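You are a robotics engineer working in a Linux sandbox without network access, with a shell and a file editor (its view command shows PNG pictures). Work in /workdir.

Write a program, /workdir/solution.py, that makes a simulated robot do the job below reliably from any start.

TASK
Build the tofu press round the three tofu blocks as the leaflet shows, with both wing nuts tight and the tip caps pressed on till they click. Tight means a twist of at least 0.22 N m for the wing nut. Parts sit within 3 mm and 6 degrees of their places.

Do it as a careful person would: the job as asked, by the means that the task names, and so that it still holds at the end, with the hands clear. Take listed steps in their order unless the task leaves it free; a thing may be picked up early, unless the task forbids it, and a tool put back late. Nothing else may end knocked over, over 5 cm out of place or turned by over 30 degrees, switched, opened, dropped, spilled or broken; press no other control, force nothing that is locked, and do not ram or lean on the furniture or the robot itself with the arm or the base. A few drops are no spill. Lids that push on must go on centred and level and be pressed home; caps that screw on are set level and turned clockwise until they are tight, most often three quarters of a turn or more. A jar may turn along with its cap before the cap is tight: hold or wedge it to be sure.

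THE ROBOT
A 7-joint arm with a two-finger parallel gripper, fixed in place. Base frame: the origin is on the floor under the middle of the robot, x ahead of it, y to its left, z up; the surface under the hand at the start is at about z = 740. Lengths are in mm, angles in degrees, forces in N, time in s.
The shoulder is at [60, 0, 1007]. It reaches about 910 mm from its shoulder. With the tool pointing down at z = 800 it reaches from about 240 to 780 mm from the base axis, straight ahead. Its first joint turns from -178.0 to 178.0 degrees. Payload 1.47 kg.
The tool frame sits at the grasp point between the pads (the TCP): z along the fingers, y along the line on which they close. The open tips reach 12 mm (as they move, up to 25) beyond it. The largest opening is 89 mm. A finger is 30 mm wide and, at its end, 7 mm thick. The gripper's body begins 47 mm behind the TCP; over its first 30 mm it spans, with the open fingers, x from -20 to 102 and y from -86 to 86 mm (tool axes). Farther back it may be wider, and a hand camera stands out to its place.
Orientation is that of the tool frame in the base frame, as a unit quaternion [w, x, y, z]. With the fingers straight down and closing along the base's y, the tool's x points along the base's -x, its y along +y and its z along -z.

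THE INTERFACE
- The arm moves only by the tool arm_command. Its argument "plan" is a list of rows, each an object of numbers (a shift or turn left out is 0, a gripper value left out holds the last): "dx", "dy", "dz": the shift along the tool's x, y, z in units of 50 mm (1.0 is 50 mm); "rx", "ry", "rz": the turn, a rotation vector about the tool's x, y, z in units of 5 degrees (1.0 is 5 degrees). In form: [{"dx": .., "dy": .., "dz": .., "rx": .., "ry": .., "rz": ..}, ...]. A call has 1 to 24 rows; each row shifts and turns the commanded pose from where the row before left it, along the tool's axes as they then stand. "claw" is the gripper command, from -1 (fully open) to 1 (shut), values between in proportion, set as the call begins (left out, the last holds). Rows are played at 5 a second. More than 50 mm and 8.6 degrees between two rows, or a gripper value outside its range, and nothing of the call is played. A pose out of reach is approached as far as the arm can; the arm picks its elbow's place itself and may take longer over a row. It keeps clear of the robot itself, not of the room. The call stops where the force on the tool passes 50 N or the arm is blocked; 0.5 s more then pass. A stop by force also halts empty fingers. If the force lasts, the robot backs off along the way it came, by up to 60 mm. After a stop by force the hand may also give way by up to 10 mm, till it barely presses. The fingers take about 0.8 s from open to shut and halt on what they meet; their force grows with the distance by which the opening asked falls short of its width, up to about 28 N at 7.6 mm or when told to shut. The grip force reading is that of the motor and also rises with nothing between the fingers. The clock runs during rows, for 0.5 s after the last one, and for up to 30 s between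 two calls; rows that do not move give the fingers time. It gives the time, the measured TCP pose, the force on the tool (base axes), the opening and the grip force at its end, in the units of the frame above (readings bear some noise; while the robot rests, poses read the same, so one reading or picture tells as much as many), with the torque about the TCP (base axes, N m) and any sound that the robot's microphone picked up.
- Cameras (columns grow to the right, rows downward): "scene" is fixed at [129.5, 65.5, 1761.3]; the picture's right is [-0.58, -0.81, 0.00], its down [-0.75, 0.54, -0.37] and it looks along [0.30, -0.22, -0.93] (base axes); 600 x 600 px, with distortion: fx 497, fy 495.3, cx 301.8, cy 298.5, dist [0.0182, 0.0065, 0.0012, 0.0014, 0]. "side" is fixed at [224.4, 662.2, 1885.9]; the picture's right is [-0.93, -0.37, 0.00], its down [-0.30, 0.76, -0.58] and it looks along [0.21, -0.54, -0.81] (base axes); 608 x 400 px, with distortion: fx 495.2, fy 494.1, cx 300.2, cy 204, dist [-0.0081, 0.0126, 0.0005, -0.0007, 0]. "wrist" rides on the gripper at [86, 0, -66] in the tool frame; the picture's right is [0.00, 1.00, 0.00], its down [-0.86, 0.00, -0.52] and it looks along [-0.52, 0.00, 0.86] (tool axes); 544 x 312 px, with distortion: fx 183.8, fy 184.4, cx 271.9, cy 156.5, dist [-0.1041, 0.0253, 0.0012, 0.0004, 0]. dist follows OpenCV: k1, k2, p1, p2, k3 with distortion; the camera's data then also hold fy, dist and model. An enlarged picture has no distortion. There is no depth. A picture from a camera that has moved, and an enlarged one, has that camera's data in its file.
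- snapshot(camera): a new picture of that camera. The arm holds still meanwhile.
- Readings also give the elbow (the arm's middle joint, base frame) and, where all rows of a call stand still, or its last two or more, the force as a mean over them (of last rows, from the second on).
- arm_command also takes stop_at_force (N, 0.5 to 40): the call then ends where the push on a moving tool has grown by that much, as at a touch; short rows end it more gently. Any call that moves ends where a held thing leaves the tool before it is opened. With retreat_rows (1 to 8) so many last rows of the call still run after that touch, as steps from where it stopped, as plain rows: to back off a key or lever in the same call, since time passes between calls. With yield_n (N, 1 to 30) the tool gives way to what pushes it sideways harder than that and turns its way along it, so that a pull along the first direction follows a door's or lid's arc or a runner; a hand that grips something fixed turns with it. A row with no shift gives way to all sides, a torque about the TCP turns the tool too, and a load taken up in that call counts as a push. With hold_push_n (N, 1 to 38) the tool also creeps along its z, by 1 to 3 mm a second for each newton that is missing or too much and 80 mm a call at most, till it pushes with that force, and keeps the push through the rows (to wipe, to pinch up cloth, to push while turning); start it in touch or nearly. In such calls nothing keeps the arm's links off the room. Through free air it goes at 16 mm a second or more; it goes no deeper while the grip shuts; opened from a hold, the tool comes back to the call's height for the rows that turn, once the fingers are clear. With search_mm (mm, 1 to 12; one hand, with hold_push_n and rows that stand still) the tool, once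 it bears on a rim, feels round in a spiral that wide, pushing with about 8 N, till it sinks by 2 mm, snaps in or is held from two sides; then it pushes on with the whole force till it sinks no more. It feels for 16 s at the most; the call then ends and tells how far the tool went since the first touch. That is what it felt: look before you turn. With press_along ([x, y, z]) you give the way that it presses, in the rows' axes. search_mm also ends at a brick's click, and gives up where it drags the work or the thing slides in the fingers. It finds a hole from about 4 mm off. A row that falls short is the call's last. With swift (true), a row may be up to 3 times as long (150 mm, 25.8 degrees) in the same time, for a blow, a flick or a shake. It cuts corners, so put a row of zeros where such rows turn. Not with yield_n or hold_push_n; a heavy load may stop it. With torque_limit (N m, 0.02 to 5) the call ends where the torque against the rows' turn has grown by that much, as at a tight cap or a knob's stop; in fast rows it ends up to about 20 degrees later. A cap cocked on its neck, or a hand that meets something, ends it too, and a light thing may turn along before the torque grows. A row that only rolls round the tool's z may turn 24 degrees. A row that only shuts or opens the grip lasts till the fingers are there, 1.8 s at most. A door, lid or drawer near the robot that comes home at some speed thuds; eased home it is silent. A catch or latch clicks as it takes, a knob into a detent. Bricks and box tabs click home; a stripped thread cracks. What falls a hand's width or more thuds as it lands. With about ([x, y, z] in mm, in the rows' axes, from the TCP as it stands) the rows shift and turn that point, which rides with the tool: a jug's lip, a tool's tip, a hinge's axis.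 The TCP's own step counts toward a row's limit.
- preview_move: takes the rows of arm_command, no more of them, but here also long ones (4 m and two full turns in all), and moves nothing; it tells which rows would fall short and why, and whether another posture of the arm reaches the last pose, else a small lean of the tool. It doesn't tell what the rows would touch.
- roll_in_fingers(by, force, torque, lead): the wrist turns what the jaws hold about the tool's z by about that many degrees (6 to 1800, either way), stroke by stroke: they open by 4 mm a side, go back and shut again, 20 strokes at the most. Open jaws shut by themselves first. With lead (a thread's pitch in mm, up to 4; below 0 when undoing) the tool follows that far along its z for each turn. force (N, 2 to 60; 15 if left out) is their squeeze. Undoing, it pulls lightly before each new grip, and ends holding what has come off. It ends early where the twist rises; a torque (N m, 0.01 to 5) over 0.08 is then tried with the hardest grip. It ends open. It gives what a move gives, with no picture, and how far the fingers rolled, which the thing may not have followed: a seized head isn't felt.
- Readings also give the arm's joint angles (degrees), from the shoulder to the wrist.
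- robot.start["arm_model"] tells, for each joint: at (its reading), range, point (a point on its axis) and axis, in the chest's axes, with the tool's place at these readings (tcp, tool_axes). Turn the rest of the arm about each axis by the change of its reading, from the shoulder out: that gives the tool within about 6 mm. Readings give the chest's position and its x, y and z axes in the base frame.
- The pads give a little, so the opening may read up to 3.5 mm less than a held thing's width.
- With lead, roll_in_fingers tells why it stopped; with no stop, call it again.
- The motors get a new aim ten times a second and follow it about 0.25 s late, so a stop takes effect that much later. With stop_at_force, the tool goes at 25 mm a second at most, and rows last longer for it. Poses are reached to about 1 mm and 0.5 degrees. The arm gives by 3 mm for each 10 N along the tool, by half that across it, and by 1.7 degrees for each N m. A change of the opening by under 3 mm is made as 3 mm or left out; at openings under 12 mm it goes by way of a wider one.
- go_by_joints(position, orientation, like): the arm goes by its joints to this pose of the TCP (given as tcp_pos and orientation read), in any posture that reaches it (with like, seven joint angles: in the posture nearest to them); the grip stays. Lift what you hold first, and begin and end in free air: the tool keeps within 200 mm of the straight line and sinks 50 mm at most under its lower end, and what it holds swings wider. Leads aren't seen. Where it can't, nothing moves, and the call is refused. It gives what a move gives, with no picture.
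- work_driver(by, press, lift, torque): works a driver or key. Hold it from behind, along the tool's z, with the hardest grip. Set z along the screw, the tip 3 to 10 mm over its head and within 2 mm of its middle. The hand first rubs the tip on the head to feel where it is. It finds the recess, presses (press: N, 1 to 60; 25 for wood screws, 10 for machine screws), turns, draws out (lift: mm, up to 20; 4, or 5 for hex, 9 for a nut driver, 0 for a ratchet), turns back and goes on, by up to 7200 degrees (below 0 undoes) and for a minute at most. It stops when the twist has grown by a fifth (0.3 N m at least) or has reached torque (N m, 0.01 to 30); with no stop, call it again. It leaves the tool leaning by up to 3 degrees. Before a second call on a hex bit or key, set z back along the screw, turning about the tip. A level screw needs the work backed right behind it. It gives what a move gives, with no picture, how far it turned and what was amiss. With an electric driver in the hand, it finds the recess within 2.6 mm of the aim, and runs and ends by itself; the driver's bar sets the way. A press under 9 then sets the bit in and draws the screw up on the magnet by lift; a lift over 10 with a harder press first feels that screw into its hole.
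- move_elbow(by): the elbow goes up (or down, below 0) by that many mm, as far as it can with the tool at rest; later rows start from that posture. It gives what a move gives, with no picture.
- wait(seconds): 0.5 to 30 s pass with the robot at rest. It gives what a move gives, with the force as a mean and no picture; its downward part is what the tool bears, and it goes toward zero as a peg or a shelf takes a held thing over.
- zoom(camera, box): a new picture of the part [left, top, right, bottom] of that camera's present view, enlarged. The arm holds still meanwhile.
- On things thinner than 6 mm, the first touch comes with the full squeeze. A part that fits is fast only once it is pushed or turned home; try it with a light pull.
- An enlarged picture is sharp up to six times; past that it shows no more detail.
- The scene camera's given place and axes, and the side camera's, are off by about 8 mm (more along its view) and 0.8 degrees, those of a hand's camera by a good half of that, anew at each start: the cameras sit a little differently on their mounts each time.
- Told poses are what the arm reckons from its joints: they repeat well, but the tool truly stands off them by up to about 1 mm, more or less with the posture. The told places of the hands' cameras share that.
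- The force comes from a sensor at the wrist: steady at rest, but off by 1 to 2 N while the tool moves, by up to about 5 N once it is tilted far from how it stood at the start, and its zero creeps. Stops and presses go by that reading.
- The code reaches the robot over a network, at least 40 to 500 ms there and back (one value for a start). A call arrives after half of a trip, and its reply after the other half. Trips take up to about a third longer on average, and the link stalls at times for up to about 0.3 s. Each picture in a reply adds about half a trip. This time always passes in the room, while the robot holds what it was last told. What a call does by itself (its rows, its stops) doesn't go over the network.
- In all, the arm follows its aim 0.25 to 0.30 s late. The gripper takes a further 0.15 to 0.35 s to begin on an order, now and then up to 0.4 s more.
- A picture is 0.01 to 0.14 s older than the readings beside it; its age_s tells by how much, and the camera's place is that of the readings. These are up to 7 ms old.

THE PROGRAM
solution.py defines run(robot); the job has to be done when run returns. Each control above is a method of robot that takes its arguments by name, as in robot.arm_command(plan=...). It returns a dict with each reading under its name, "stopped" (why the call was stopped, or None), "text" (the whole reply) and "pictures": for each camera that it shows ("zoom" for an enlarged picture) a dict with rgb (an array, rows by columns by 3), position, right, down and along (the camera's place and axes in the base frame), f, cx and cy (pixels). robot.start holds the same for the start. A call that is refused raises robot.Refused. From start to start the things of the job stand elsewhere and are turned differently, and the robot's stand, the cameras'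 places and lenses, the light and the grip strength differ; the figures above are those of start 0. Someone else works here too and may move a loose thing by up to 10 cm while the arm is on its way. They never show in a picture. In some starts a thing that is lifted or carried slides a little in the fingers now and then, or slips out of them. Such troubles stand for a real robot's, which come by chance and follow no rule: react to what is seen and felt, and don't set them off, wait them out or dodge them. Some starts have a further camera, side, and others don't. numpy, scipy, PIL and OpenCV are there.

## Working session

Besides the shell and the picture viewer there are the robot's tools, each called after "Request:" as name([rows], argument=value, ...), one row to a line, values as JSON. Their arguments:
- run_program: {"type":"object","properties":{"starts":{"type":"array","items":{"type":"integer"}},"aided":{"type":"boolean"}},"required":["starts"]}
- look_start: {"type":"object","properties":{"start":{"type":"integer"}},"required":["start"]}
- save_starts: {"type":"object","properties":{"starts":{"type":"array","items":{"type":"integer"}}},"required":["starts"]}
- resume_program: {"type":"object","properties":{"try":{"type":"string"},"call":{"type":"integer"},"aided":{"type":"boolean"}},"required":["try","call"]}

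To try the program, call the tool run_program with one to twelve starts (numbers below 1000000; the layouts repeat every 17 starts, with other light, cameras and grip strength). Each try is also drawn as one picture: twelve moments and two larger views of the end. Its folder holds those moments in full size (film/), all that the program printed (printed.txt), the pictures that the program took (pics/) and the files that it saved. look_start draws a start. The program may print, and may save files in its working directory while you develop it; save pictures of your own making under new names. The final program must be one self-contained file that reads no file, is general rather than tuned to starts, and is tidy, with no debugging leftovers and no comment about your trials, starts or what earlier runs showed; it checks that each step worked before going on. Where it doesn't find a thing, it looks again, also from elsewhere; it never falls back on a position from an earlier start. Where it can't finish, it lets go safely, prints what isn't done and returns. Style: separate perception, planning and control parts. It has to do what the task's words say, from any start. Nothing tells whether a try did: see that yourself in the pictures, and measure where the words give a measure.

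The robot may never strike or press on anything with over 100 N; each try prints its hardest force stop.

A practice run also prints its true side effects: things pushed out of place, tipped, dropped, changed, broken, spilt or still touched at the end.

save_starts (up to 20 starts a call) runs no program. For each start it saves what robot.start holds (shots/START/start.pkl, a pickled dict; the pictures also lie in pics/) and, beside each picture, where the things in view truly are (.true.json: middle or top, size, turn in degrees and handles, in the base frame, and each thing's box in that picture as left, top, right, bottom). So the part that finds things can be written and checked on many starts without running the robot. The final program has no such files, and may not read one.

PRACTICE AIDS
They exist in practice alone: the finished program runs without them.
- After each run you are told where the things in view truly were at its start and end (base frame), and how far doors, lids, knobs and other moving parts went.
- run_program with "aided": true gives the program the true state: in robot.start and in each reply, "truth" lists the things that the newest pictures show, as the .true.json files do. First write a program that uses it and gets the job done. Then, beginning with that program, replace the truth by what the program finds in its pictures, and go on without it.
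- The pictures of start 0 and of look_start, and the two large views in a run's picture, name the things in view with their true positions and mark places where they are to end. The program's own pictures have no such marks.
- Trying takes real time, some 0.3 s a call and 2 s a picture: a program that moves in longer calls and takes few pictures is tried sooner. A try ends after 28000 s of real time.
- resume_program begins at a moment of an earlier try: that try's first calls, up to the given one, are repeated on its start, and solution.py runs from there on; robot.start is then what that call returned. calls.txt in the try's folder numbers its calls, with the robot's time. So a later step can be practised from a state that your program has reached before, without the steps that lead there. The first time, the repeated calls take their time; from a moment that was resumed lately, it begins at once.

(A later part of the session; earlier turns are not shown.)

```bash
cd /workdir && cat src/i_job.py tools/dev.py tools/sel.sh
```

```text
from h_search import *  # BUILD-DROP

# ======================================================================================
# The job: building the press
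# ======================================================================================

TABLE_HEIGHT = 740.0
TIGHT = 0.30


class Builder:
    """Puts one part after another into the press."""

    def __init__(self, robot):
        self.arm = Arm(robot)
        self.world = World(Kinematics(robot.start), TABLE_HEIGHT)
        self.scout = Scout(self.arm, self.world)

    def fetch(self, kind):
        """A loose part of a kind, freshly measured."""
        world, near = self.world, self.world.base[:3, 3]
        for _ in range(6):
            if not world.loose(kind):
                self.scout.search(kind, near)
            part = min(world.loose(kind), key=lambda part: np.linalg.norm(part.frame[:3, 3] - world.kinematics.shoulder))
            views = self.scout.inspect(part)
            if views:
                return part, views
            world.parts.remove(part)
            near = part.frame[:3, 3]
            self.scout.search(kind, near)
        raise Setback(f"the {kind.name} was not found")

    def close_on(self, part, width):
        arm = self.arm
        if part.kind is not TOFU:
            arm.grip(0)
            return width - 4.5 < arm.opening < width + 3
        arm.grip(width - 2.3)
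        return arm.squeeze > 1

    def pick(self, part, views, place):
        arm, world = self.arm, self.world
        plan = GraspPlanner(world, part).pick(place)
        if plan is None:
            raise Setback(f"the {part.kind.name} is out of the hand's reach")
        tool, grasp, opening = plan
        before = tool @ pose(-grasp.standoff(part.kind) * Z)
        arm.grip(opening)
        arm.travel(world, before)
        arm.rest()
        frame = self.scout.glance(part, views)
        if frame is None:
            raise Setback(f"the {part.kind.name} has moved")
        tool, part.frame = shifted(tool, frame[:3, 3] - part.frame[:3, 3]), frame
        arm.move(tool @ pose(-6 * Z), speed=25, settle=0, stop_at_force=5) or arm.move(tool, speed=10, stop_at_force=5)
        if gap(arm.tool, tool)[0] > 2.5 or not self.close_on(part, grasp.width):
            arm.grip(opening)
            arm.move(before)
            raise Setback(f"the fingers missed the {part.kind.name}")
        load = shifted(grasp.load, (inverse(arm.tool) @ tool)[:3, 3] * [1, 0, 1])
        if arm.move(shifted(tool, LIFT * Z), speed=50):
            raise Setback(arm.state["stopped"])
        return self.regard(part, Grasp(load, grasp.width))

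    def regard(self, part, grasp):
        fit = self.scout.held(part, grasp.load)
        return Grasp(fit.frame, grasp.width) if fit.edges > FAIR else grasp

    def let_go(self, part, grasp):
        arm = self.arm
        part.frame = arm.tool @ grasp.load
        arm.grip(grasp.width + RELEASE - 1)
        arm.move(arm.aim @ pose(-max(grasp.standoff(part.kind), 35) * Z), speed=60)

    def stage(self, part, grasp, planner):
        arm, kind = self.arm, part.kind
        frame = next((frame for frame in (planner.staging(grasp, rest) for rest in kind.rests) if frame is not None), None)
        if frame is None:
            raise Setback(f"there is no room to set down the {kind.name}")
        tool = frame @ inverse(grasp.load)
        arm.travel(self.world, shifted(tool, LIFT * Z), part, grasp.load)
        arm.move(shifted(tool, 5 * Z), speed=25, settle=0, stop_at_force=3) or arm.move(tool, speed=5, stop_at_force=3)
        self.let_go(part, grasp)
        level = kind.levelled(part.frame)
        level[2, 3] = self.world.ground(level[:3, 3]) + kind.below(level)
        part.frame = kind.righted(level)

    def insert(self, part, grasp, frame, place):
        arm, world, kind = self.arm, self.world, part.kind
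        seat = inverse(world.base) @ frame
        height = kind.entry + 2 - (seat[2, 3] - place[2, 3])
        arm.travel(world, shifted(frame, height * Z) @ inverse(grasp.load), part, grasp.load)
        for attempt in range(5):
            arm.rest()
            grasp = self.regard(part, grasp)
            self.scout.check_base(part, grasp.load)
            tool = world.base @ seat @ inverse(grasp.load)
            tool = shifted(tool, turn(Z, 120 * attempt) @ X * 0.6 * (attempt > 1))
            arm.settle_at(shifted(tool, height * Z))
            arm.move(tool, speed=8, stop_at_force=4)
            height = arm.tool[2, 3] - tool[2, 3]
            if height < (9 if kind is CAP else 1.8):
                return grasp
            height += 5
            arm.move(shifted(arm.aim, 5 * Z), speed=25)
        raise Setback(f"the {kind.name} does not go in")

    def tighten(self, part):
        arm, world, width = self.arm, self.world, NUT.holds[0].width
        tool, angle = GraspPlanner(world, part).wrench()
        arm.grip(width + 10)
        arm.travel(world, shifted(tool, 30 * Z))
        arm.move(tool, speed=25, stop_at_force=5)
        for _ in range(20):
            arm.grip(0)
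            start = arm.aim
            steps = [start @ pose((0, 0, 1.25 * a / 360), turn(Z, a)) for a in (angle / 2, angle)]
            if arm.move(*steps, spin=60, torque_limit=0.12):
                arm.move(arm.aim @ pose(rotation=turn(Z, 60)), spin=15, torque_limit=0.2)
                break
            arm.grip(width + 10)
            arm.move(*[steps[-1] @ pose(rotation=turn(Z, -a)) for a in (90, 180)], spin=115)
            angle = 180
        arm.grip(width + 10)
        arm.move(shifted(arm.aim, 40 * Z))

    def press(self, part):
        arm = self.arm
        tool = GraspPlanner(self.world, part).push()
        arm.grip(0)
        arm.travel(self.world, shifted(tool, 15 * Z))
        arm.move(shifted(tool, -5 * Z), speed=8, stop_at_force=4)
        arm.move(arm.aim, settle=15, hold_push_n=38)
        arm.move(shifted(tool, 30 * Z))

    def attempt(self, kind, place):
        world = self.world
        part, views = self.fetch(kind)
        grasp = self.pick(part, views, place)
        planner = GraspPlanner(world, part, margin=0)
        frame = planner.insertion(grasp, place)
        if frame is None:
            self.stage(part, grasp, planner)
            return None
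        grasp = self.insert(part, grasp, frame, place)
        self.let_go(part, grasp)
        part.place, part.frame[:3, 3] = place, (world.base @ place)[:3, 3]
        part.frame = self.scout.examine(part).frame
        return part

    def build_in(self, kind, place):
        for _ in range(5):
            try:
                part = self.attempt(kind, place)
            except Setback as setback:
                if "moved" not in str(setback) and "missed" not in str(setback):
                    raise
                continue
            if part is None:
                continue
            if kind is NUT:
                self.tighten(part)
            if kind is CAP:
                self.press(part)
                part.frame = self.scout.examine(part).frame
            return


def run(robot):
    builder = Builder(robot)
    scene = robot.start["pictures"]["scene"]
    aim = scene["position"] + scene["along"] * (TABLE_HEIGHT - scene["position"][2]) / scene["along"][2]
    builder.scout.survey(heading(builder.world.kinematics.outward(aim)))
    for kind in LEAFLET_ORDER:
        for place in kind.places:
            builder.build_in(kind, place)
"""Development hooks: log every robot call and key step to log.txt, keep views and checkpoints."""
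import os
os.environ['OMP_NUM_THREADS']=os.environ['OPENBLAS_NUM_THREADS']='1'
import sys,pickle,time,traceback
sys.path.insert(0,'/workdir/src')
import i_job,h_search,g_control,d_detect
from i_job import *
cv2.setNumThreads(1)
np.set_printoptions(suppress=True,linewidth=200,precision=2)
KINDS={k.name:k for k in LEAFLET_ORDER+(BASE,MAT,LEAFLET)}
F=None; FROM=[None]; N=[0]; B=[None]; VIEWS=[]
def log(*a): print(*a,file=F,flush=True)
def P(f): return f"({f[0,3]:.1f} {f[1,3]:.1f} {f[2,3]:.1f} y{heading(f[:3,0]):.1f} t{angle_between(f[:3,2],Z*np.sign(f[2,2]+1e-9)):.1f}{'v' if f[2,2]<0 else ''})"
def D(a,b): d=inverse(a)@b; return f"d{d[:3,3]} r{turn_vector(d)}"
def nm(shape): return next((n for n,k in KINDS.items() if k.shape is shape),None)
def pack(v): return (cv2.imencode('.png',v.rgb)[1],v.focal,v.centre,v.tool,v.mount,v.opening,v.tint,[(nm(s),f) for s,f in v.screens[1:]])
def unpack(t):
    v=View(cv2.imdecode(t[0],1),*t[1:7]); v.screens+=[(KINDS[n].shape,f) for n,f in t[7] if n]; return v
def state():
    w=B[0].world; c=B[0].scout.camera
    return dict(table=w.table,base=w.base,mats=[f for _,f in w.mats],fix=[(nm(s),f) for s,f in w.fixtures],parts=[(p.kind.name,p.frame.copy(),p.place) for p in w.parts],mount=c.mount,tint=c.tint,offsets=c.offsets)
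def restore(w,s):
    w.table,w.base=s['table'],s['base']; w.mats=[(MAT.shape,f) for f in s['mats']]; w.fixtures=[(KINDS[n].shape if n else rack_shape(),f) for n,f in s['fix']]
    w.parts=[Part(KINDS[n],f,None if p is None else next(q for q in KINDS[n].places if gap(p,q)[0]<8)) for n,f,p in s['parts']]
def record(tag,**k):
    with open('rec.pkl','ab') as f: pickle.dump(dict(tag=tag,call=N[0],views=[pack(v) for v in VIEWS],**k),f)
    VIEWS.clear()
def records(d):
    with open(d+'/rec.pkl','rb') as f:
        while True:
            try: yield pickle.load(f)
            except (EOFError,pickle.UnpicklingError): return
class Spy:
    def __init__(s,r): s.r=r; s.start=r.start if 'arm_model' in r.start and 'wrist' in r.start['pictures'] else {**pickle.load(open('/workdir/runs/'+FROM[0]+'/start.pkl','rb')),**{k:v for k,v in r.start.items() if k!='pictures'}}; pickle.dump(dict(s.start),open('start.pkl','wb')); s.Refused=r.Refused
    def __getattr__(s,n):
        def call(**k):
            N[0]+=1
            try: l=getattr(s.r,n)(**k)
            except s.r.Refused as e: log(f'  #{N[0]} {n} REFUSED',str(e)[:150],np.round(k.get('like',0))); raise
            if n!='zoom':
                o={a:round(b,2) for a,b in k.items() if isinstance(b,(int,float)) and a!='seconds'}
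                snd=[f'{a}={b}' for a,b in l.items() if 'sound' in a or 'hear' in a]
                log(f"  #{N[0]} {n[:3]}{len(k.get('plan',''))or''} {o or ''} t{l['clock']:.0f} {l['tcp_pos']} F{l.get('mean force',l['wrist_force'])} T{l['torque'][2]} w{l['grip_width']} g{l['grasp_force']} {'STOP '+l['stopped'][:130] if l['stopped'] else ''} {snd or ''}".replace(', ',','))
            return l
        return call
def hook(cls,name,after,before=lambda *a,**k:None):
    f=getattr(cls,name)
    def g(*a,**k):
        t=time.process_time(); b=before(*a,**k); r=f(*a,**k); after(r,b,time.process_time()-t,*a,**k); return r
    setattr(cls,name,g)
def install():
    hook(h_search,'find',lambda r,b,t,kind,*a,**k: (r or t>2) and log(f' find {kind.name}',*[f'{P(f.frame)}{f.score:.2f}' for f in r],f'{t:.0f}s'))
    hook(h_search,'calibrate',lambda r,b,t,*a: log(f' calib {r[0].edges:.2f}',P(r[0].frame),D(CAMERA_MOUNT,r[1])))
    hook(h_search,'polished',lambda r,b,t,kind,f,*a: log(f' inspect {kind.name} {r.score:.2f}',P(r.frame),f'moved {kind.mismatch(f,r.frame):.1f}'))
    hook(Scout,'_collect',lambda r,b,t,s,kinds,v,c,*a: (log(f' collect {c[0][:2]} {t:.0f}s'),VIEWS.__setitem__(slice(None),v),record('collect',centres=c,state=b,kinds=[k.name for k in kinds])),lambda *a,**k:state())
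    hook(Camera,'view',lambda r,*a,**k: VIEWS.append(r))
    hook(Scout,'inspect',lambda r,b,t,s,p: record('inspect',kind=p.kind.name,before=b,frame=p.frame,state=state()),lambda s,p:p.frame)
    hook(Scout,'glance',lambda r,b,t,s,p,v: (log(' glance',None if r is None else D(p.frame,r)),record('glance',kind=p.kind.name,frame=p.frame)))
    hook(Scout,'held',lambda r,b,t,s,p,l: (log(f' held {p.kind.name} {r.edges:.2f} d{r.frame[:3,3]-l[:3,3]} r{turn_vector(r.frame@inverse(l))} {t:.1f}s'),record('held',kind=p.kind.name,load=l,frame=r.frame)))
    hook(Scout,'check_base',lambda r,b,t,s,*a: (log(f' base {r}',D(b,s.world.base)),record('base',before=b,frame=s.world.base)),lambda s,*a:s.world.base)
    hook(Scout,'examine',lambda r,b,t,s,p: (log(f' examine {p.kind.name} {r.edges:.2f} {r.looks:.2f} d{(inverse(s.world.base)@r.frame)[:3,3]-p.place[:3,3]} a{p.kind.error(r.frame,s.world.base@p.place)[1]:.1f}'),record('examine',kind=p.kind.name,before=b,frame=r.frame,place=p.place,state=state())),lambda s,p:p.frame)
    hook(GraspPlanner,'pick',lambda r,b,t,s,pl: log(f' plan {s.kind.name}',r and f"{P(r[0])} load{r[1].load[:3,3]} w{r[1].width} open{r[2]:.0f}",f'{t:.1f}s'))
    hook(Builder,'build_in',lambda *a,**k:None,lambda s,kind,place: (log(f'== {kind.name} {place[:2,3]} call {N[0]} cpu {time.process_time():.0f}'),record('step',kind=kind.name,state=state())))
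    hook(Builder,'__init__',lambda r,b,t,s,*a: B.__setitem__(0,s))
    hook(Arm,'settle_at',lambda r,b,t,s,g,*a,**k: log(' settle',D(g,s.tool)))
    def init(s,*a): Exception.__init__(s,*a); log(' SETBACK',*a)
    Setback.__init__=init
def main(robot,body=None):
    global F
    F=open('log.txt','w'); install(); t0=time.time()
    try: (body or i_job.run)(Spy(robot))
    except Exception: log(traceback.format_exc()); print(traceback.format_exc()[-300:])
    print('real',round(time.time()-t0),'cpu',round(time.process_time()),'calls',N[0])
def resumed(d,call,then=None):
    FROM[0]=d
    rec=next(r for r in records('/workdir/runs/'+d) if r['tag']=='step' and r['call']==call)
    def body(robot):
        N[0]=call; b=Builder(robot); s=rec['state']; restore(b.world,s); c=b.scout.camera; c.mount,c.tint,c.offsets=s['mount'],s['tint'],s['offsets']
        if then: return then(b)
        for kind in LEAFLET_ORDER:
            for place in kind.places:
                if not any(p.place is place for p in b.world.parts): b.build_in(kind,place)
    return body
#!/bin/bash
# sel.sh run from to
awk -v a=$2 -v b=$3 '/^  #/{n=substr($1,2)+0} n>=a&&n<=b' /workdir/runs/$1/log.txt | grep -v ' wai \|arm4  t' | sed "s/stopped in row/row/; s/the force on the tool changed by as much as was asked[^[]*/F/; s/; the commanded pose is now the measured one//; s/'//g; s/stop_at_force/sf/; s/  */ /g" | cut -c1-190
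```

```bash
cd /workdir && cat src/c_fit.py src/d_detect.py
```

```text
from b_parts import *  # BUILD-DROP

# ======================================================================================
# Perception: pictures, and fitting a shape to their edges
# ======================================================================================


class View:
    """A pinhole picture from the wrist camera, with the pose of the tool that took it."""

    def __init__(self, rgb, focal, centre, tool, mount, opening, tint=np.zeros(3)):
        self.rgb, self.focal, self.centre = rgb, float(focal), np.asarray(centre, float)
        self.tool, self.mount, self.opening, self.tint = tool, mount, opening, tint
        self.screens = [(gripper_shape(opening, whole=False), tool)]
        self.tone = cv2.GaussianBlur(np.sqrt(rgb.astype(np.float32) + 6.0) * 16.0, (0, 0), 0.8)
        self.cache = {}

    @property
    def camera(self):
        return self.tool @ self.mount

    def project(self, points):
        """Pixels and depths of points in the base frame."""
        camera = self.camera
        local = (np.asarray(points, float) - camera[:3, 3]) @ camera[:3, :3]
        depth = np.maximum(local[..., 2], 1.0)
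        return self.focal * local[..., :2] / depth[..., None] + self.centre, depth

    def rays(self, pixels):
        flat = (np.asarray(pixels, float) - self.centre) / self.focal
        return unit(np.concatenate([flat, np.ones(flat.shape[:-1] + (1,))], -1)) @ self.camera[:3, :3].T

    def on_level(self, pixels, height):
        """Where the rays of these pixels meet a level plane."""
        eye, rays = self.camera[:3, 3], self.rays(pixels)
        return eye + rays * ((height - eye[2]) / np.minimum(rays[..., 2:], -1e-3))

    def contains(self, pixels, margin=2):
        rows, columns = self.rgb.shape[:2]
        return ((pixels >= margin) & (pixels < [columns - 1 - margin, rows - 1 - margin])).all(-1)

    def colours(self, pixels):
        """Redness, yellowness and brightness (as logarithms) at pixels, measured from those of the mats."""
        red, green, blue = np.moveaxis(2 * np.log(sample(self.tone, pixels) / 16), -1, 0)
        return np.stack([red - green, green - blue, green], -1) - self.tint

    def shows(self, points):
        """Which points lie in the picture and behind none of the known screens."""
        shown = self.contains(self.project(points)[0])
        for shape, frame in self.screens:
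            back = inverse(frame)
            shown[shown] = ~shape.hides(apply(back, self.camera[:3, 3]), apply(back, points[shown]))
        return shown


def sample(image, pixels):
    """An image's values at pixels of any array shape."""
    flat = pixels.reshape(-1, 2).astype(np.float32)
    padded = np.zeros((len(flat) // 1024 + 1, 1024, 2), np.float32)
    padded.reshape(-1, 2)[:len(flat)] = flat
    values = cv2.remap(image, padded, None, cv2.INTER_LINEAR, borderMode=cv2.BORDER_REPLICATE)
    return values.reshape((-1,) + image.shape[2:])[:len(flat)].reshape(pixels.shape[:-1] + image.shape[2:])


class EdgeMatch:
    """The visible edge samples of a placed shape in one view, each with the picture's edge near it."""

    HALF_CONTRAST = 4.0

    def __init__(self, shape, frame, view, reach):
        camera = view.camera
        local, tangent, out, weight, outline = shape.seen_from(apply(inverse(frame), camera[:3, 3]))
        shown = view.shows(apply(frame, local))
        self.share = weight[shown].sum() / max(weight.sum(), 1e-6)
        self.points, self.weight, self.outline = apply(frame, local[shown]), weight[shown], outline[shown]
        self.pixels, depth = view.project(self.points)
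        self.scale = depth / view.focal
        along = unit(view.project(self.points + 0.1 * tangent[shown] @ frame[:3, :3].T)[0] - self.pixels)
        outward = view.project(self.points + 0.1 * out[shown] @ frame[:3, :3].T)[0] - self.pixels
        self.normals = along[:, ::-1] * [1, -1]
        self.normals *= np.where((self.normals * outward).sum(1) < 0, -1, 1)[:, None]
        slant = -(self.normals * (self.pixels - view.centre)).sum(1) / view.focal
        self.slopes = np.column_stack([self.normals, slant]) @ camera[:3, :3].T
        self.offsets = self.support = np.zeros(len(self.points))
        if len(self.points):
            self._search(view, along, max(reach / np.median(self.scale), 1.5))

    def _search(self, view, along, reach):
        """Finds for each sample the clearest edge within reach (pixels) across it."""
        steps = np.arange(-int(reach * 1.5) - 3, int(reach * 1.5) + 4)
        line = self.pixels[:, None] + steps[:, None] * self.normals[:, None]
        profile = sum(sample(view.tone, line + shift * along[:, None]) for shift in (-1.5, 0, 1.5)) / 3
        slope = np.linalg.norm(profile[:, 2:] - profile[:, :-2], axis=2) / (2 * np.sqrt(3))
        before, here, after = slope[:, :-2], slope[:, 1:-1], slope[:, 2:]
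        place = steps[2:-2] + np.clip((after - before) / (2 * (2 * here - before - after) + 1e-6), -0.5, 0.5)
        clear = np.maximum(here - 0.8, 0)
        merit = (here >= before) * (here > after) * np.exp(-0.5 * (place / reach) ** 2)
        best = np.argmax(merit * clear / (clear + 3 * self.HALF_CONTRAST), 1)
        pick = np.arange(len(best)), best
        self.offsets = place[pick] * self.scale
        self.support = (merit * clear / (clear + self.HALF_CONTRAST))[pick]

    def trust(self, spread):
        """Robust weights of the samples, given how far (mm) they may still be off."""
        spread = np.maximum(spread, 0.7 * self.scale)
        return self.weight * self.support / (1 + (self.offsets / spread) ** 2) / spread ** 2

    def jacobian(self, pivot):
        """How the samples move across their edges as the shape shifts and turns about a pivot."""
        return np.hstack([self.slopes, np.cross(self.points - pivot, self.slopes)])


def stiffness(shift, tilt, rotation=None):
    """The weight matrix of a prior: standard deviations in mm and degrees along a frame's axes."""
    spread = np.concatenate([np.broadcast_to(shift, 3), np.radians(np.broadcast_to(tilt, 3))])
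    axes = np.kron(np.eye(2), np.eye(3) if rotation is None else rotation)
    return axes @ np.diag(1 / spread ** 2) @ axes.T


@dataclass
class Fit:
    """A pose with how well the pictures' edges and its looks bear it out (0 to 1)."""

    frame: np.ndarray
    edges: float
    matches: list = field(default_factory=list, repr=False)
    looks: float = 1.0

    @property
    def score(self):
        return self.edges * self.looks


def fit_shape(shape, frame, views, reaches=(3, 2, 1.2, 0.8, 0.5, 0.4), prior=None, play=0.08):
    """Moves a shape till its edges lie on those of the views.

    The prior is a pose and its stiffness. Each view may shift a little (play), as the arm's own
    idea of its pose is not exact.
    """
    anchor, hold = prior or (frame, stiffness(10, 15))
    count = len(views)
    shifts = np.zeros((count, 3))
    for reach in reaches:
        matches = [EdgeMatch(shape, shifted(frame, s), view, reach) for s, view in zip(shifts, views)]
        jacobians = [match.jacobian(frame[:3, 3]) for match in matches]
        for spread in (reach, reach / 2, reach / 3):
            error = np.concatenate([anchor[:3, 3] - frame[:3, 3],
                                    cv2.Rodrigues(anchor[:3, :3] @ frame[:3, :3].T)[0].ravel()])
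            matrix = np.diag(np.r_[np.zeros(6), np.full(3 * count, (play if count > 1 else 1e-3) ** -2)])
            matrix[:6, :6] = hold
            pull = matrix @ np.concatenate([error, -shifts.ravel()])
            for i, (match, jacobian) in enumerate(zip(matches, jacobians)):
                columns = np.r_[0:6, 6 + 3 * i:9 + 3 * i]
                rows = np.hstack([jacobian, match.slopes])
                weighted = rows.T * match.trust(spread)
                matrix[np.ix_(columns, columns)] += weighted @ rows
                pull[columns] += weighted @ match.offsets
            step = np.linalg.solve(matrix, pull)
            frame, shifts = nudged(frame, step), shifts + step[6:].reshape(-1, 3)
            for match, jacobian, shift in zip(matches, jacobians, step[6:].reshape(-1, 3)):
                match.offsets = match.offsets - jacobian @ step[:6] - match.slopes @ shift
    matches = [EdgeMatch(shape, shifted(frame, s), view, 0.4) for s, view in zip(shifts, views)]
    weight = sum(match.weight.sum() for match in matches)
    return Fit(frame, float(sum(match.weight @ match.support for match in matches) / (weight + 3)), matches)
from c_fit import *  # BUILD-DROP

# ======================================================================================
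# Perception: finding things
# ======================================================================================

FAIR, GOOD, SURE = 0.23, 0.36, 0.48

# Ranges of redness, yellowness and brightness, and how much a colour stands out from what lies round it.
COLOURS = {
    "mat": ((-0.08, -0.08, -0.55), (0.06, 0.06, 0.7), 0.6),
    "paper": ((0.07, 0.07, -0.8), (0.27, 0.27, 1.2), 0.2),
    "slate": ((-0.02, -0.1, -1.6), (0.16, 0.14, -0.5), 0.3),
    "steel": ((0.08, 0.03, -0.8), (0.22, 0.22, 1.2), 0.4),
    "white": ((0.09, 0.08, -0.15), (0.22, 0.22, 1.2), 0.6),
    "cream": ((0.13, 0.2, -1.1), (0.33, 0.44, 0.9), 0.6),
    "wood": ((0.32, 0.38, -1.7), (0.75, 1.0, 0.7), 0.1),
    "dark wood": ((0.27, 0.08, -2.3), (0.85, 0.65, -0.5), 0.2),
    "brass": ((0.15, 0.8, -2.0), (0.8, 3.5, 1.2), 0.5),
    "black": ((-0.1, -0.15, -4.0), (0.24, 0.18, -0.85), 0.6),
}


def likeness(view, pixels, colour):
    """How much the picture has a colour at these pixels, from 0 to 1."""
    low, high, _ = COLOURS[colour]
    values = view.colours(pixels)
    beyond = np.maximum(np.maximum(low - values, values - high), 0) / (0.05 + 0.1 * np.abs(values) + [0, 0, 0.15])
    return np.exp(-(beyond ** 2).sum(-1))


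def mat_tint(views, points):
    """The colour of the pale blue mats, which is the reference for all others."""
    values = np.vstack([view.colours(view.project(points[view.shows(points)])[0]) + view.tint for view in views])
    values = values[values[:, 2] > np.median(values[:, 2])]
    warmth = values[:, 0] + values[:, 1]
    return np.median(values[warmth < np.percentile(warmth, 2) + 0.12], 0)


def edge_maps(view, pixels):
    """How clear an edge is in each of 8 directions, shrunk so that so many pixels become two."""
    shrink = 2.0 ** (-max(0, round(2 * np.log2(pixels / 2))) / 2)
    if shrink not in view.cache:
        tone = view.tone
        if shrink < 1:
            tone = cv2.resize(cv2.GaussianBlur(tone, (0, 0), 0.6 / shrink), None, fx=shrink, fy=shrink)
        across, down = (cv2.Sobel(tone, -1, *order) / 8 for order in ((1, 0), (0, 1)))
        xx, xy, yy = (np.einsum("ijk,ijk->ij", a, b) / 3 for a, b in ((across, across), (across, down), (down, down)))
        angles = (np.pi * np.arange(8) / 8).astype(np.float32)
        slopes = [np.sqrt(np.abs(c * c * xx + 2 * c * s * xy + s * s * yy)) for c, s in zip(np.cos(angles), np.sin(angles))]
        clear = (np.maximum(slopes[i] - slopes[i - 4] - 0.8, 0) for i in range(8))
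        maps = view.cache[shrink] = np.array([np.uint8(255 * c / (c + EdgeMatch.HALF_CONTRAST)) for c in clear])
        maps[:, [0, -1]] = maps[:, :, [0, -1]] = 0
    return view.cache[shrink], shrink


def edge_scores(shape, views, positions, rotation, step):
    """How well the edges of a shape, turned so, are borne out at each of some nearby positions."""
    middle = pose(positions.mean(0), rotation)
    total = np.zeros(len(positions))
    for view in views:
        camera = view.camera
        points, tangents, _, weights, _ = shape.seen_from(apply(inverse(middle), camera[:3, 3]))
        pick = np.searchsorted(np.cumsum(weights), weights.sum() * (np.arange(90) + 0.5) / 90)
        points, tangents = points[pick] @ rotation.T, tangents[pick] @ rotation.T
        pixels, depth = view.project(middle[:3, 3] + points)
        along = view.project(middle[:3, 3] + points + 0.1 * tangents)[0] - pixels
        directions = np.round(np.arctan2(-along[:, 0], along[:, 1]) * 8 / np.pi).astype(int) % 8
        maps, shrink = edge_maps(view, step * view.focal / depth.mean())
        lens = np.array([[view.focal, 0, view.centre[0] + 0.5], [0, view.focal, view.centre[1] + 0.5], [0, 0, 1 / shrink]])
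        lens = lens @ camera[:3, :3].T
        u, v, w = np.float32(lens @ (positions - camera[:3, 3]).T)[:, :, None] + np.float32(lens @ points.T)[:, None]
        rows, columns = maps.shape[1:]
        index = np.clip(v / w, 0, rows - 1).astype(int) * columns + np.clip(u / w, 0, columns - 1).astype(int)
        total += maps.ravel()[index + directions * rows * columns].mean(1)
    return total / (255 * len(views))


def resting_rotations(kind, up):
    """The rotations that have a direction of the part upward, in steps that suit its size."""
    level = abs(up[2]) == 1
    period = 180 if level or (kind.reversible and max(up) == 1) else 360
    count = 1 if level and kind.round else int(np.ceil(np.radians(period) * kind.radius / kind.grain / 1.3))
    return [turn(Z, period * i / count) @ turn_between(up, Z) for i in range(count)]


def has_colour(kind, views, positions, rotation):
    """At which positions the views agree that something has the part's colour."""
    core = 0.8 * (kind.shape.corners @ rotation[:2].T).max(0).min()
    ring = np.array([core * turn(Z, a)[:, 0] for a in range(0, 360, 45)] + [0 * Z])
    shown = np.array([view.shows(positions) for view in views])
    agreeing = np.zeros(len(positions))
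    for view, seen in zip(views, shown):
        agreeing[seen] += likeness(view, view.project(positions[seen, None] + ring)[0], kind.colour).mean(1) > 0.25
    return (agreeing >= min(2, len(views))) & (agreeing >= 0.6 * shown.sum(0))


def judged(kind, frame, views, reaches, prior=None, play=0.1):
    """The fit of a part that starts at a pose, with its colour and the gaps in its outline taken into account."""
    fit = fit_shape(kind.shape, frame, views, reaches, prior, play)
    colours, closed = [], []
    for view, match in zip(views, fit.matches):
        step = (match.normals * np.maximum(1.6 / match.scale, 2.2)[:, None])[match.outline]
        inside, outside = (likeness(view, match.pixels[match.outline] + side * step, kind.colour) for side in (-1, 1))
        colours += list((0.25 + 0.75 * inside) * (1 - COLOURS[kind.colour][2] * outside))
        closed += list(np.minimum(match.support[match.outline] / 0.2, 1))
    shown = min(1.0, np.mean(sorted(match.share for match in fit.matches)[-2:]) / 0.7)
    fit.frame, fit.looks = kind.righted(fit.frame), float(shown * np.sqrt(np.mean(colours or 0)) * np.mean(closed or 0))
    return fit


def guesses(kind, views, spots, ups):
    """Rough poses of a part that rests on one of the spots, the likeliest first."""
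    found = []
    for up in ups:
        rotations = resting_rotations(kind, up)
        positions = spots + kind.below(rotations[0]) * Z
        positions = positions[has_colour(kind, views, positions, rotations[0])]
        cells = np.unique(np.floor(positions[:, :2] / 130), axis=0, return_inverse=True)[1].ravel()
        for near in (positions[cells == cell] for cell in np.unique(cells)):
            seeing = sorted(views, key=lambda view: -round(view.shows(near).mean(), 1))
            seeing = seeing[:2] + [view for view in seeing[2:4] if view.shows(near).mean() > 0.8]
            for rotation in rotations:
                scores = edge_scores(kind.shape, seeing, near, rotation, kind.grain)
                for _ in range(3):
                    best = scores.argmax()
                    found.append((scores[best], pose(near[best], rotation)))
                    scores[np.linalg.norm(near - near[best], axis=1) < 3 * kind.grain] = 0
    return [frame for score, frame in sorted(found, key=lambda item: -item[0]) if score > 0.1]


def merit(kind, fit, floor):
    """A fit's score, or 0 if the part would reach below the floor."""
    return fit.score * (fit.frame[2, 3] - kind.below(fit.frame) > floor)


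def cap_right_way_round(frame, views):
    """A cap's pose with its ends told apart: the closed end is evenly bright and the bore is not."""
    facing = [unit(view.camera[:3, 3] - frame[:3, 3]) @ frame[:3, 2] for view in views]
    best = int(np.argmax([abs(f) * view.shows(frame[None, :3, 3])[0] for f, view in zip(facing, views)]))
    disc = np.array([[turn(Z, a) @ [r, 0, 8 * np.sign(facing[best])] for r in (2.5, 3, 3.5)] for a in range(0, 360, 15)])
    sectors = views[best].colours(views[best].project(apply(frame, disc))[0])[..., 2].reshape(8, -1).mean(1)
    return frame if (np.ptp(sectors) < 0.22) == (facing[best] > 0) else frame @ pose(rotation=turn(Y, 180))


def polished(kind, frame, views, floor, play=0.1):
    """The best fit near a pose. Tilted starts get it out of false matches; lying flat is favoured."""
    value = functools.partial(merit, kind, floor=floor - 3 - 10 * play)
    best = judged(kind, frame, views, (2.5, 1.5, 1, 0.6), play=play)
    turns = [turn(axis, angle) for axis in (X, Y) for angle in (-15, 15)]
    for _ in range(3 if kind.places else 0):
        other = max((judged(kind, best.frame @ pose(rotation=rotation), views, (3, 2, 1.5, 1, 0.6), play=play)
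                     for rotation in turns), key=value)
        if value(other) < value(best) + 0.005:
            break
        best = other
    frame = cap_right_way_round(best.frame, views) if kind is CAP else best.frame
    best = judged(kind, frame, views, (0.8, 0.5, 0.3), play=play)
    level = kind.levelled(best.frame)
    flat = judged(kind, level, views, (2.5, 1.5, 1, 0.6, 0.4, 0.3), (level, stiffness(10, (0.03, 0.03, 15))), play)
    best = flat if value(flat) > 0.94 * value(best) else best
    best.looks *= value(best) > 0
    return best


def find(kind, views, spots, count=1, known=(), play=0.15, least=GOOD):
    """Good fits of up to so many parts that rest on the spots, apart from the known things."""
    frames, fits, floor = guesses(kind, views, spots, kind.rests + kind.leans)[:900], [], spots[:, 2].min()

    def is_free(frame):
        things = list(known) + [(kind.shape, fit.frame) for fit in fits]
        return not any(overlap(kind.shape, frame, shape, place) for shape, place in things)

    for _ in range(count + 7):
        frames = list(itertools.dropwhile(lambda frame: not is_free(frame), frames))
        if not frames or sum(fit.score > SURE for fit in fits) >= count:
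            break
        group, rest = [], []
        for frame in frames:
            if np.linalg.norm(frame[:3, 3] - frames[0][:3, 3]) > 5 * kind.grain:
                rest.append(frame)
            elif len(group) < 8 and all(kind.mismatch(frame, other) > 1.4 * kind.grain for other in group):
                group.append(frame)
        frames, reaches = rest, kind.grain * np.array([0.8, 0.6, 0.4, 0.25])
        rough = max((judged(kind, frame, views, reaches, (frame, stiffness(kind.grain + 5 * play, 15)), play)
                     for frame in group), key=lambda fit: merit(kind, fit, floor - 4 - 10 * play))
        fit = polished(kind, rough.frame, views, floor, play) if rough.score > least / 3 else rough
        if fit.score > least and is_free(fit.frame):
            fits.append(fit)
    return sorted(fits, key=lambda fit: -fit.score)[:count]


def overlap(shape, frame, other, place):
    """Whether two things would stand in one another."""
    between = inverse(place) @ frame
    return any(b.touches(apply(into, np.vstack([a.skin, a.cores])), -3.0)
               for a, b, into in ((shape, other, between), (other, shape, inverse(between))))


def calibrate(views, frame):
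    """Finds the base and the camera's true mount together, from views of the base from all sides."""
    steps = grid(np.arange(-20, 21, 2), np.arange(-20, 21, 2), np.arange(-36, 37, 4))
    singles = []
    for view in views:
        positions = frame[:3, 3] + steps @ turn_between(Z, view.camera[:3, 3] - frame[:3, 3]).T
        rotations = [turn(Z, angle) @ frame[:3, :3] for angle in np.arange(-3, 3.1, 1)]
        scores = np.array([edge_scores(BASE.shape, [view], positions, rotation, 2.2) for rotation in rotations])
        i, j = np.unravel_index(scores.argmax(), scores.shape)
        start = pose(positions[j], rotations[i])
        singles.append(fit_shape(BASE.shape, start, [view], (2, 1.5, 1, 0.6), (start, stiffness(10, 2))).frame)
    mount = views[0].mount
    looks = [inverse(view.camera) @ single for view, single in zip(views, singles)]
    for reach in (None, None, None, 1.0, 0.7, 0.5, 0.4, 0.4):
        matrix, pull = np.diag([0, 0, 0, 1e8, 1e8, 0, 0, 0, 0, 0, 0, 0]) + 1e-3 * np.eye(12), np.zeros(12)
        pull[3:5] = 1e8 * np.cross(frame[:3, 2], Z)[:2]
        for view, look in zip(views, looks):
            match = EdgeMatch(BASE.shape, frame, view, reach or 1)
            offsets, trust = match.offsets, match.trust(reach / 2) if reach else match.weight
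            if reach is None:
                seen = view.project(apply(view.camera @ look @ inverse(frame), match.points))[0]
                offsets = ((seen - match.pixels) * match.normals).sum(1) * match.scale
            rows = np.hstack([match.jacobian(frame[:3, 3]),
                              -match.jacobian(view.camera[:3, 3]) @ np.kron(np.eye(2), view.tool[:3, :3])])
            matrix += (rows.T * trust) @ rows
            pull += (rows.T * trust) @ offsets
        step = np.linalg.solve(matrix, pull)
        frame, mount = nudged(frame, step), nudged(mount, step[6:])
        for view in views:
            view.mount = mount
    return fit_shape(BASE.shape, frame, views, ()), mount


def fit_in_hand(kind, load, view):
    """The pose of a held part in the tool frame: as expected, unless the picture shows that it has slid."""
    tool = view.tool

    def fit_from(start, reaches, shift, tilt):
        return fit_shape(kind.shape, tool @ start, [view], reaches, (tool @ start, stiffness(shift, tilt, tool[:3, :3])))

    def slid_from(x, z, pitch):
        pivot = pose((0, 0, tip_depth(view.opening) - 5))
        start = pivot @ pose((x, 0, z), turn(Y, pitch)) @ inverse(pivot) @ load
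        return fit_from(start, (3, 2.5, 2, 1.5, 1, 0.6, 0.4), (2, 0.3, 2), (0.1, 5, 0.1 + 2 * kind.on_post))

    kept = fit_from(load, (1.2, 0.8, 0.5, 0.4), (0.1, 0.3, 0.01), (0.03, 0.1, 0.05 + 2 * kind.on_post))
    slid = max((slid_from(0, z, 0) for z in (0, 4)), key=lambda fit: fit.edges)
    if max(kept.edges, slid.edges) < SURE:
        slid = max((slid_from(*start) for start in grid((-6, 0, 6), (0, 5, 10), (-20, -8, 0, 8, 20))), key=lambda fit: fit.edges)
    best = slid if slid.edges > kept.edges + 0.05 else kept
    return Fit(inverse(tool) @ best.frame, best.edges)
```

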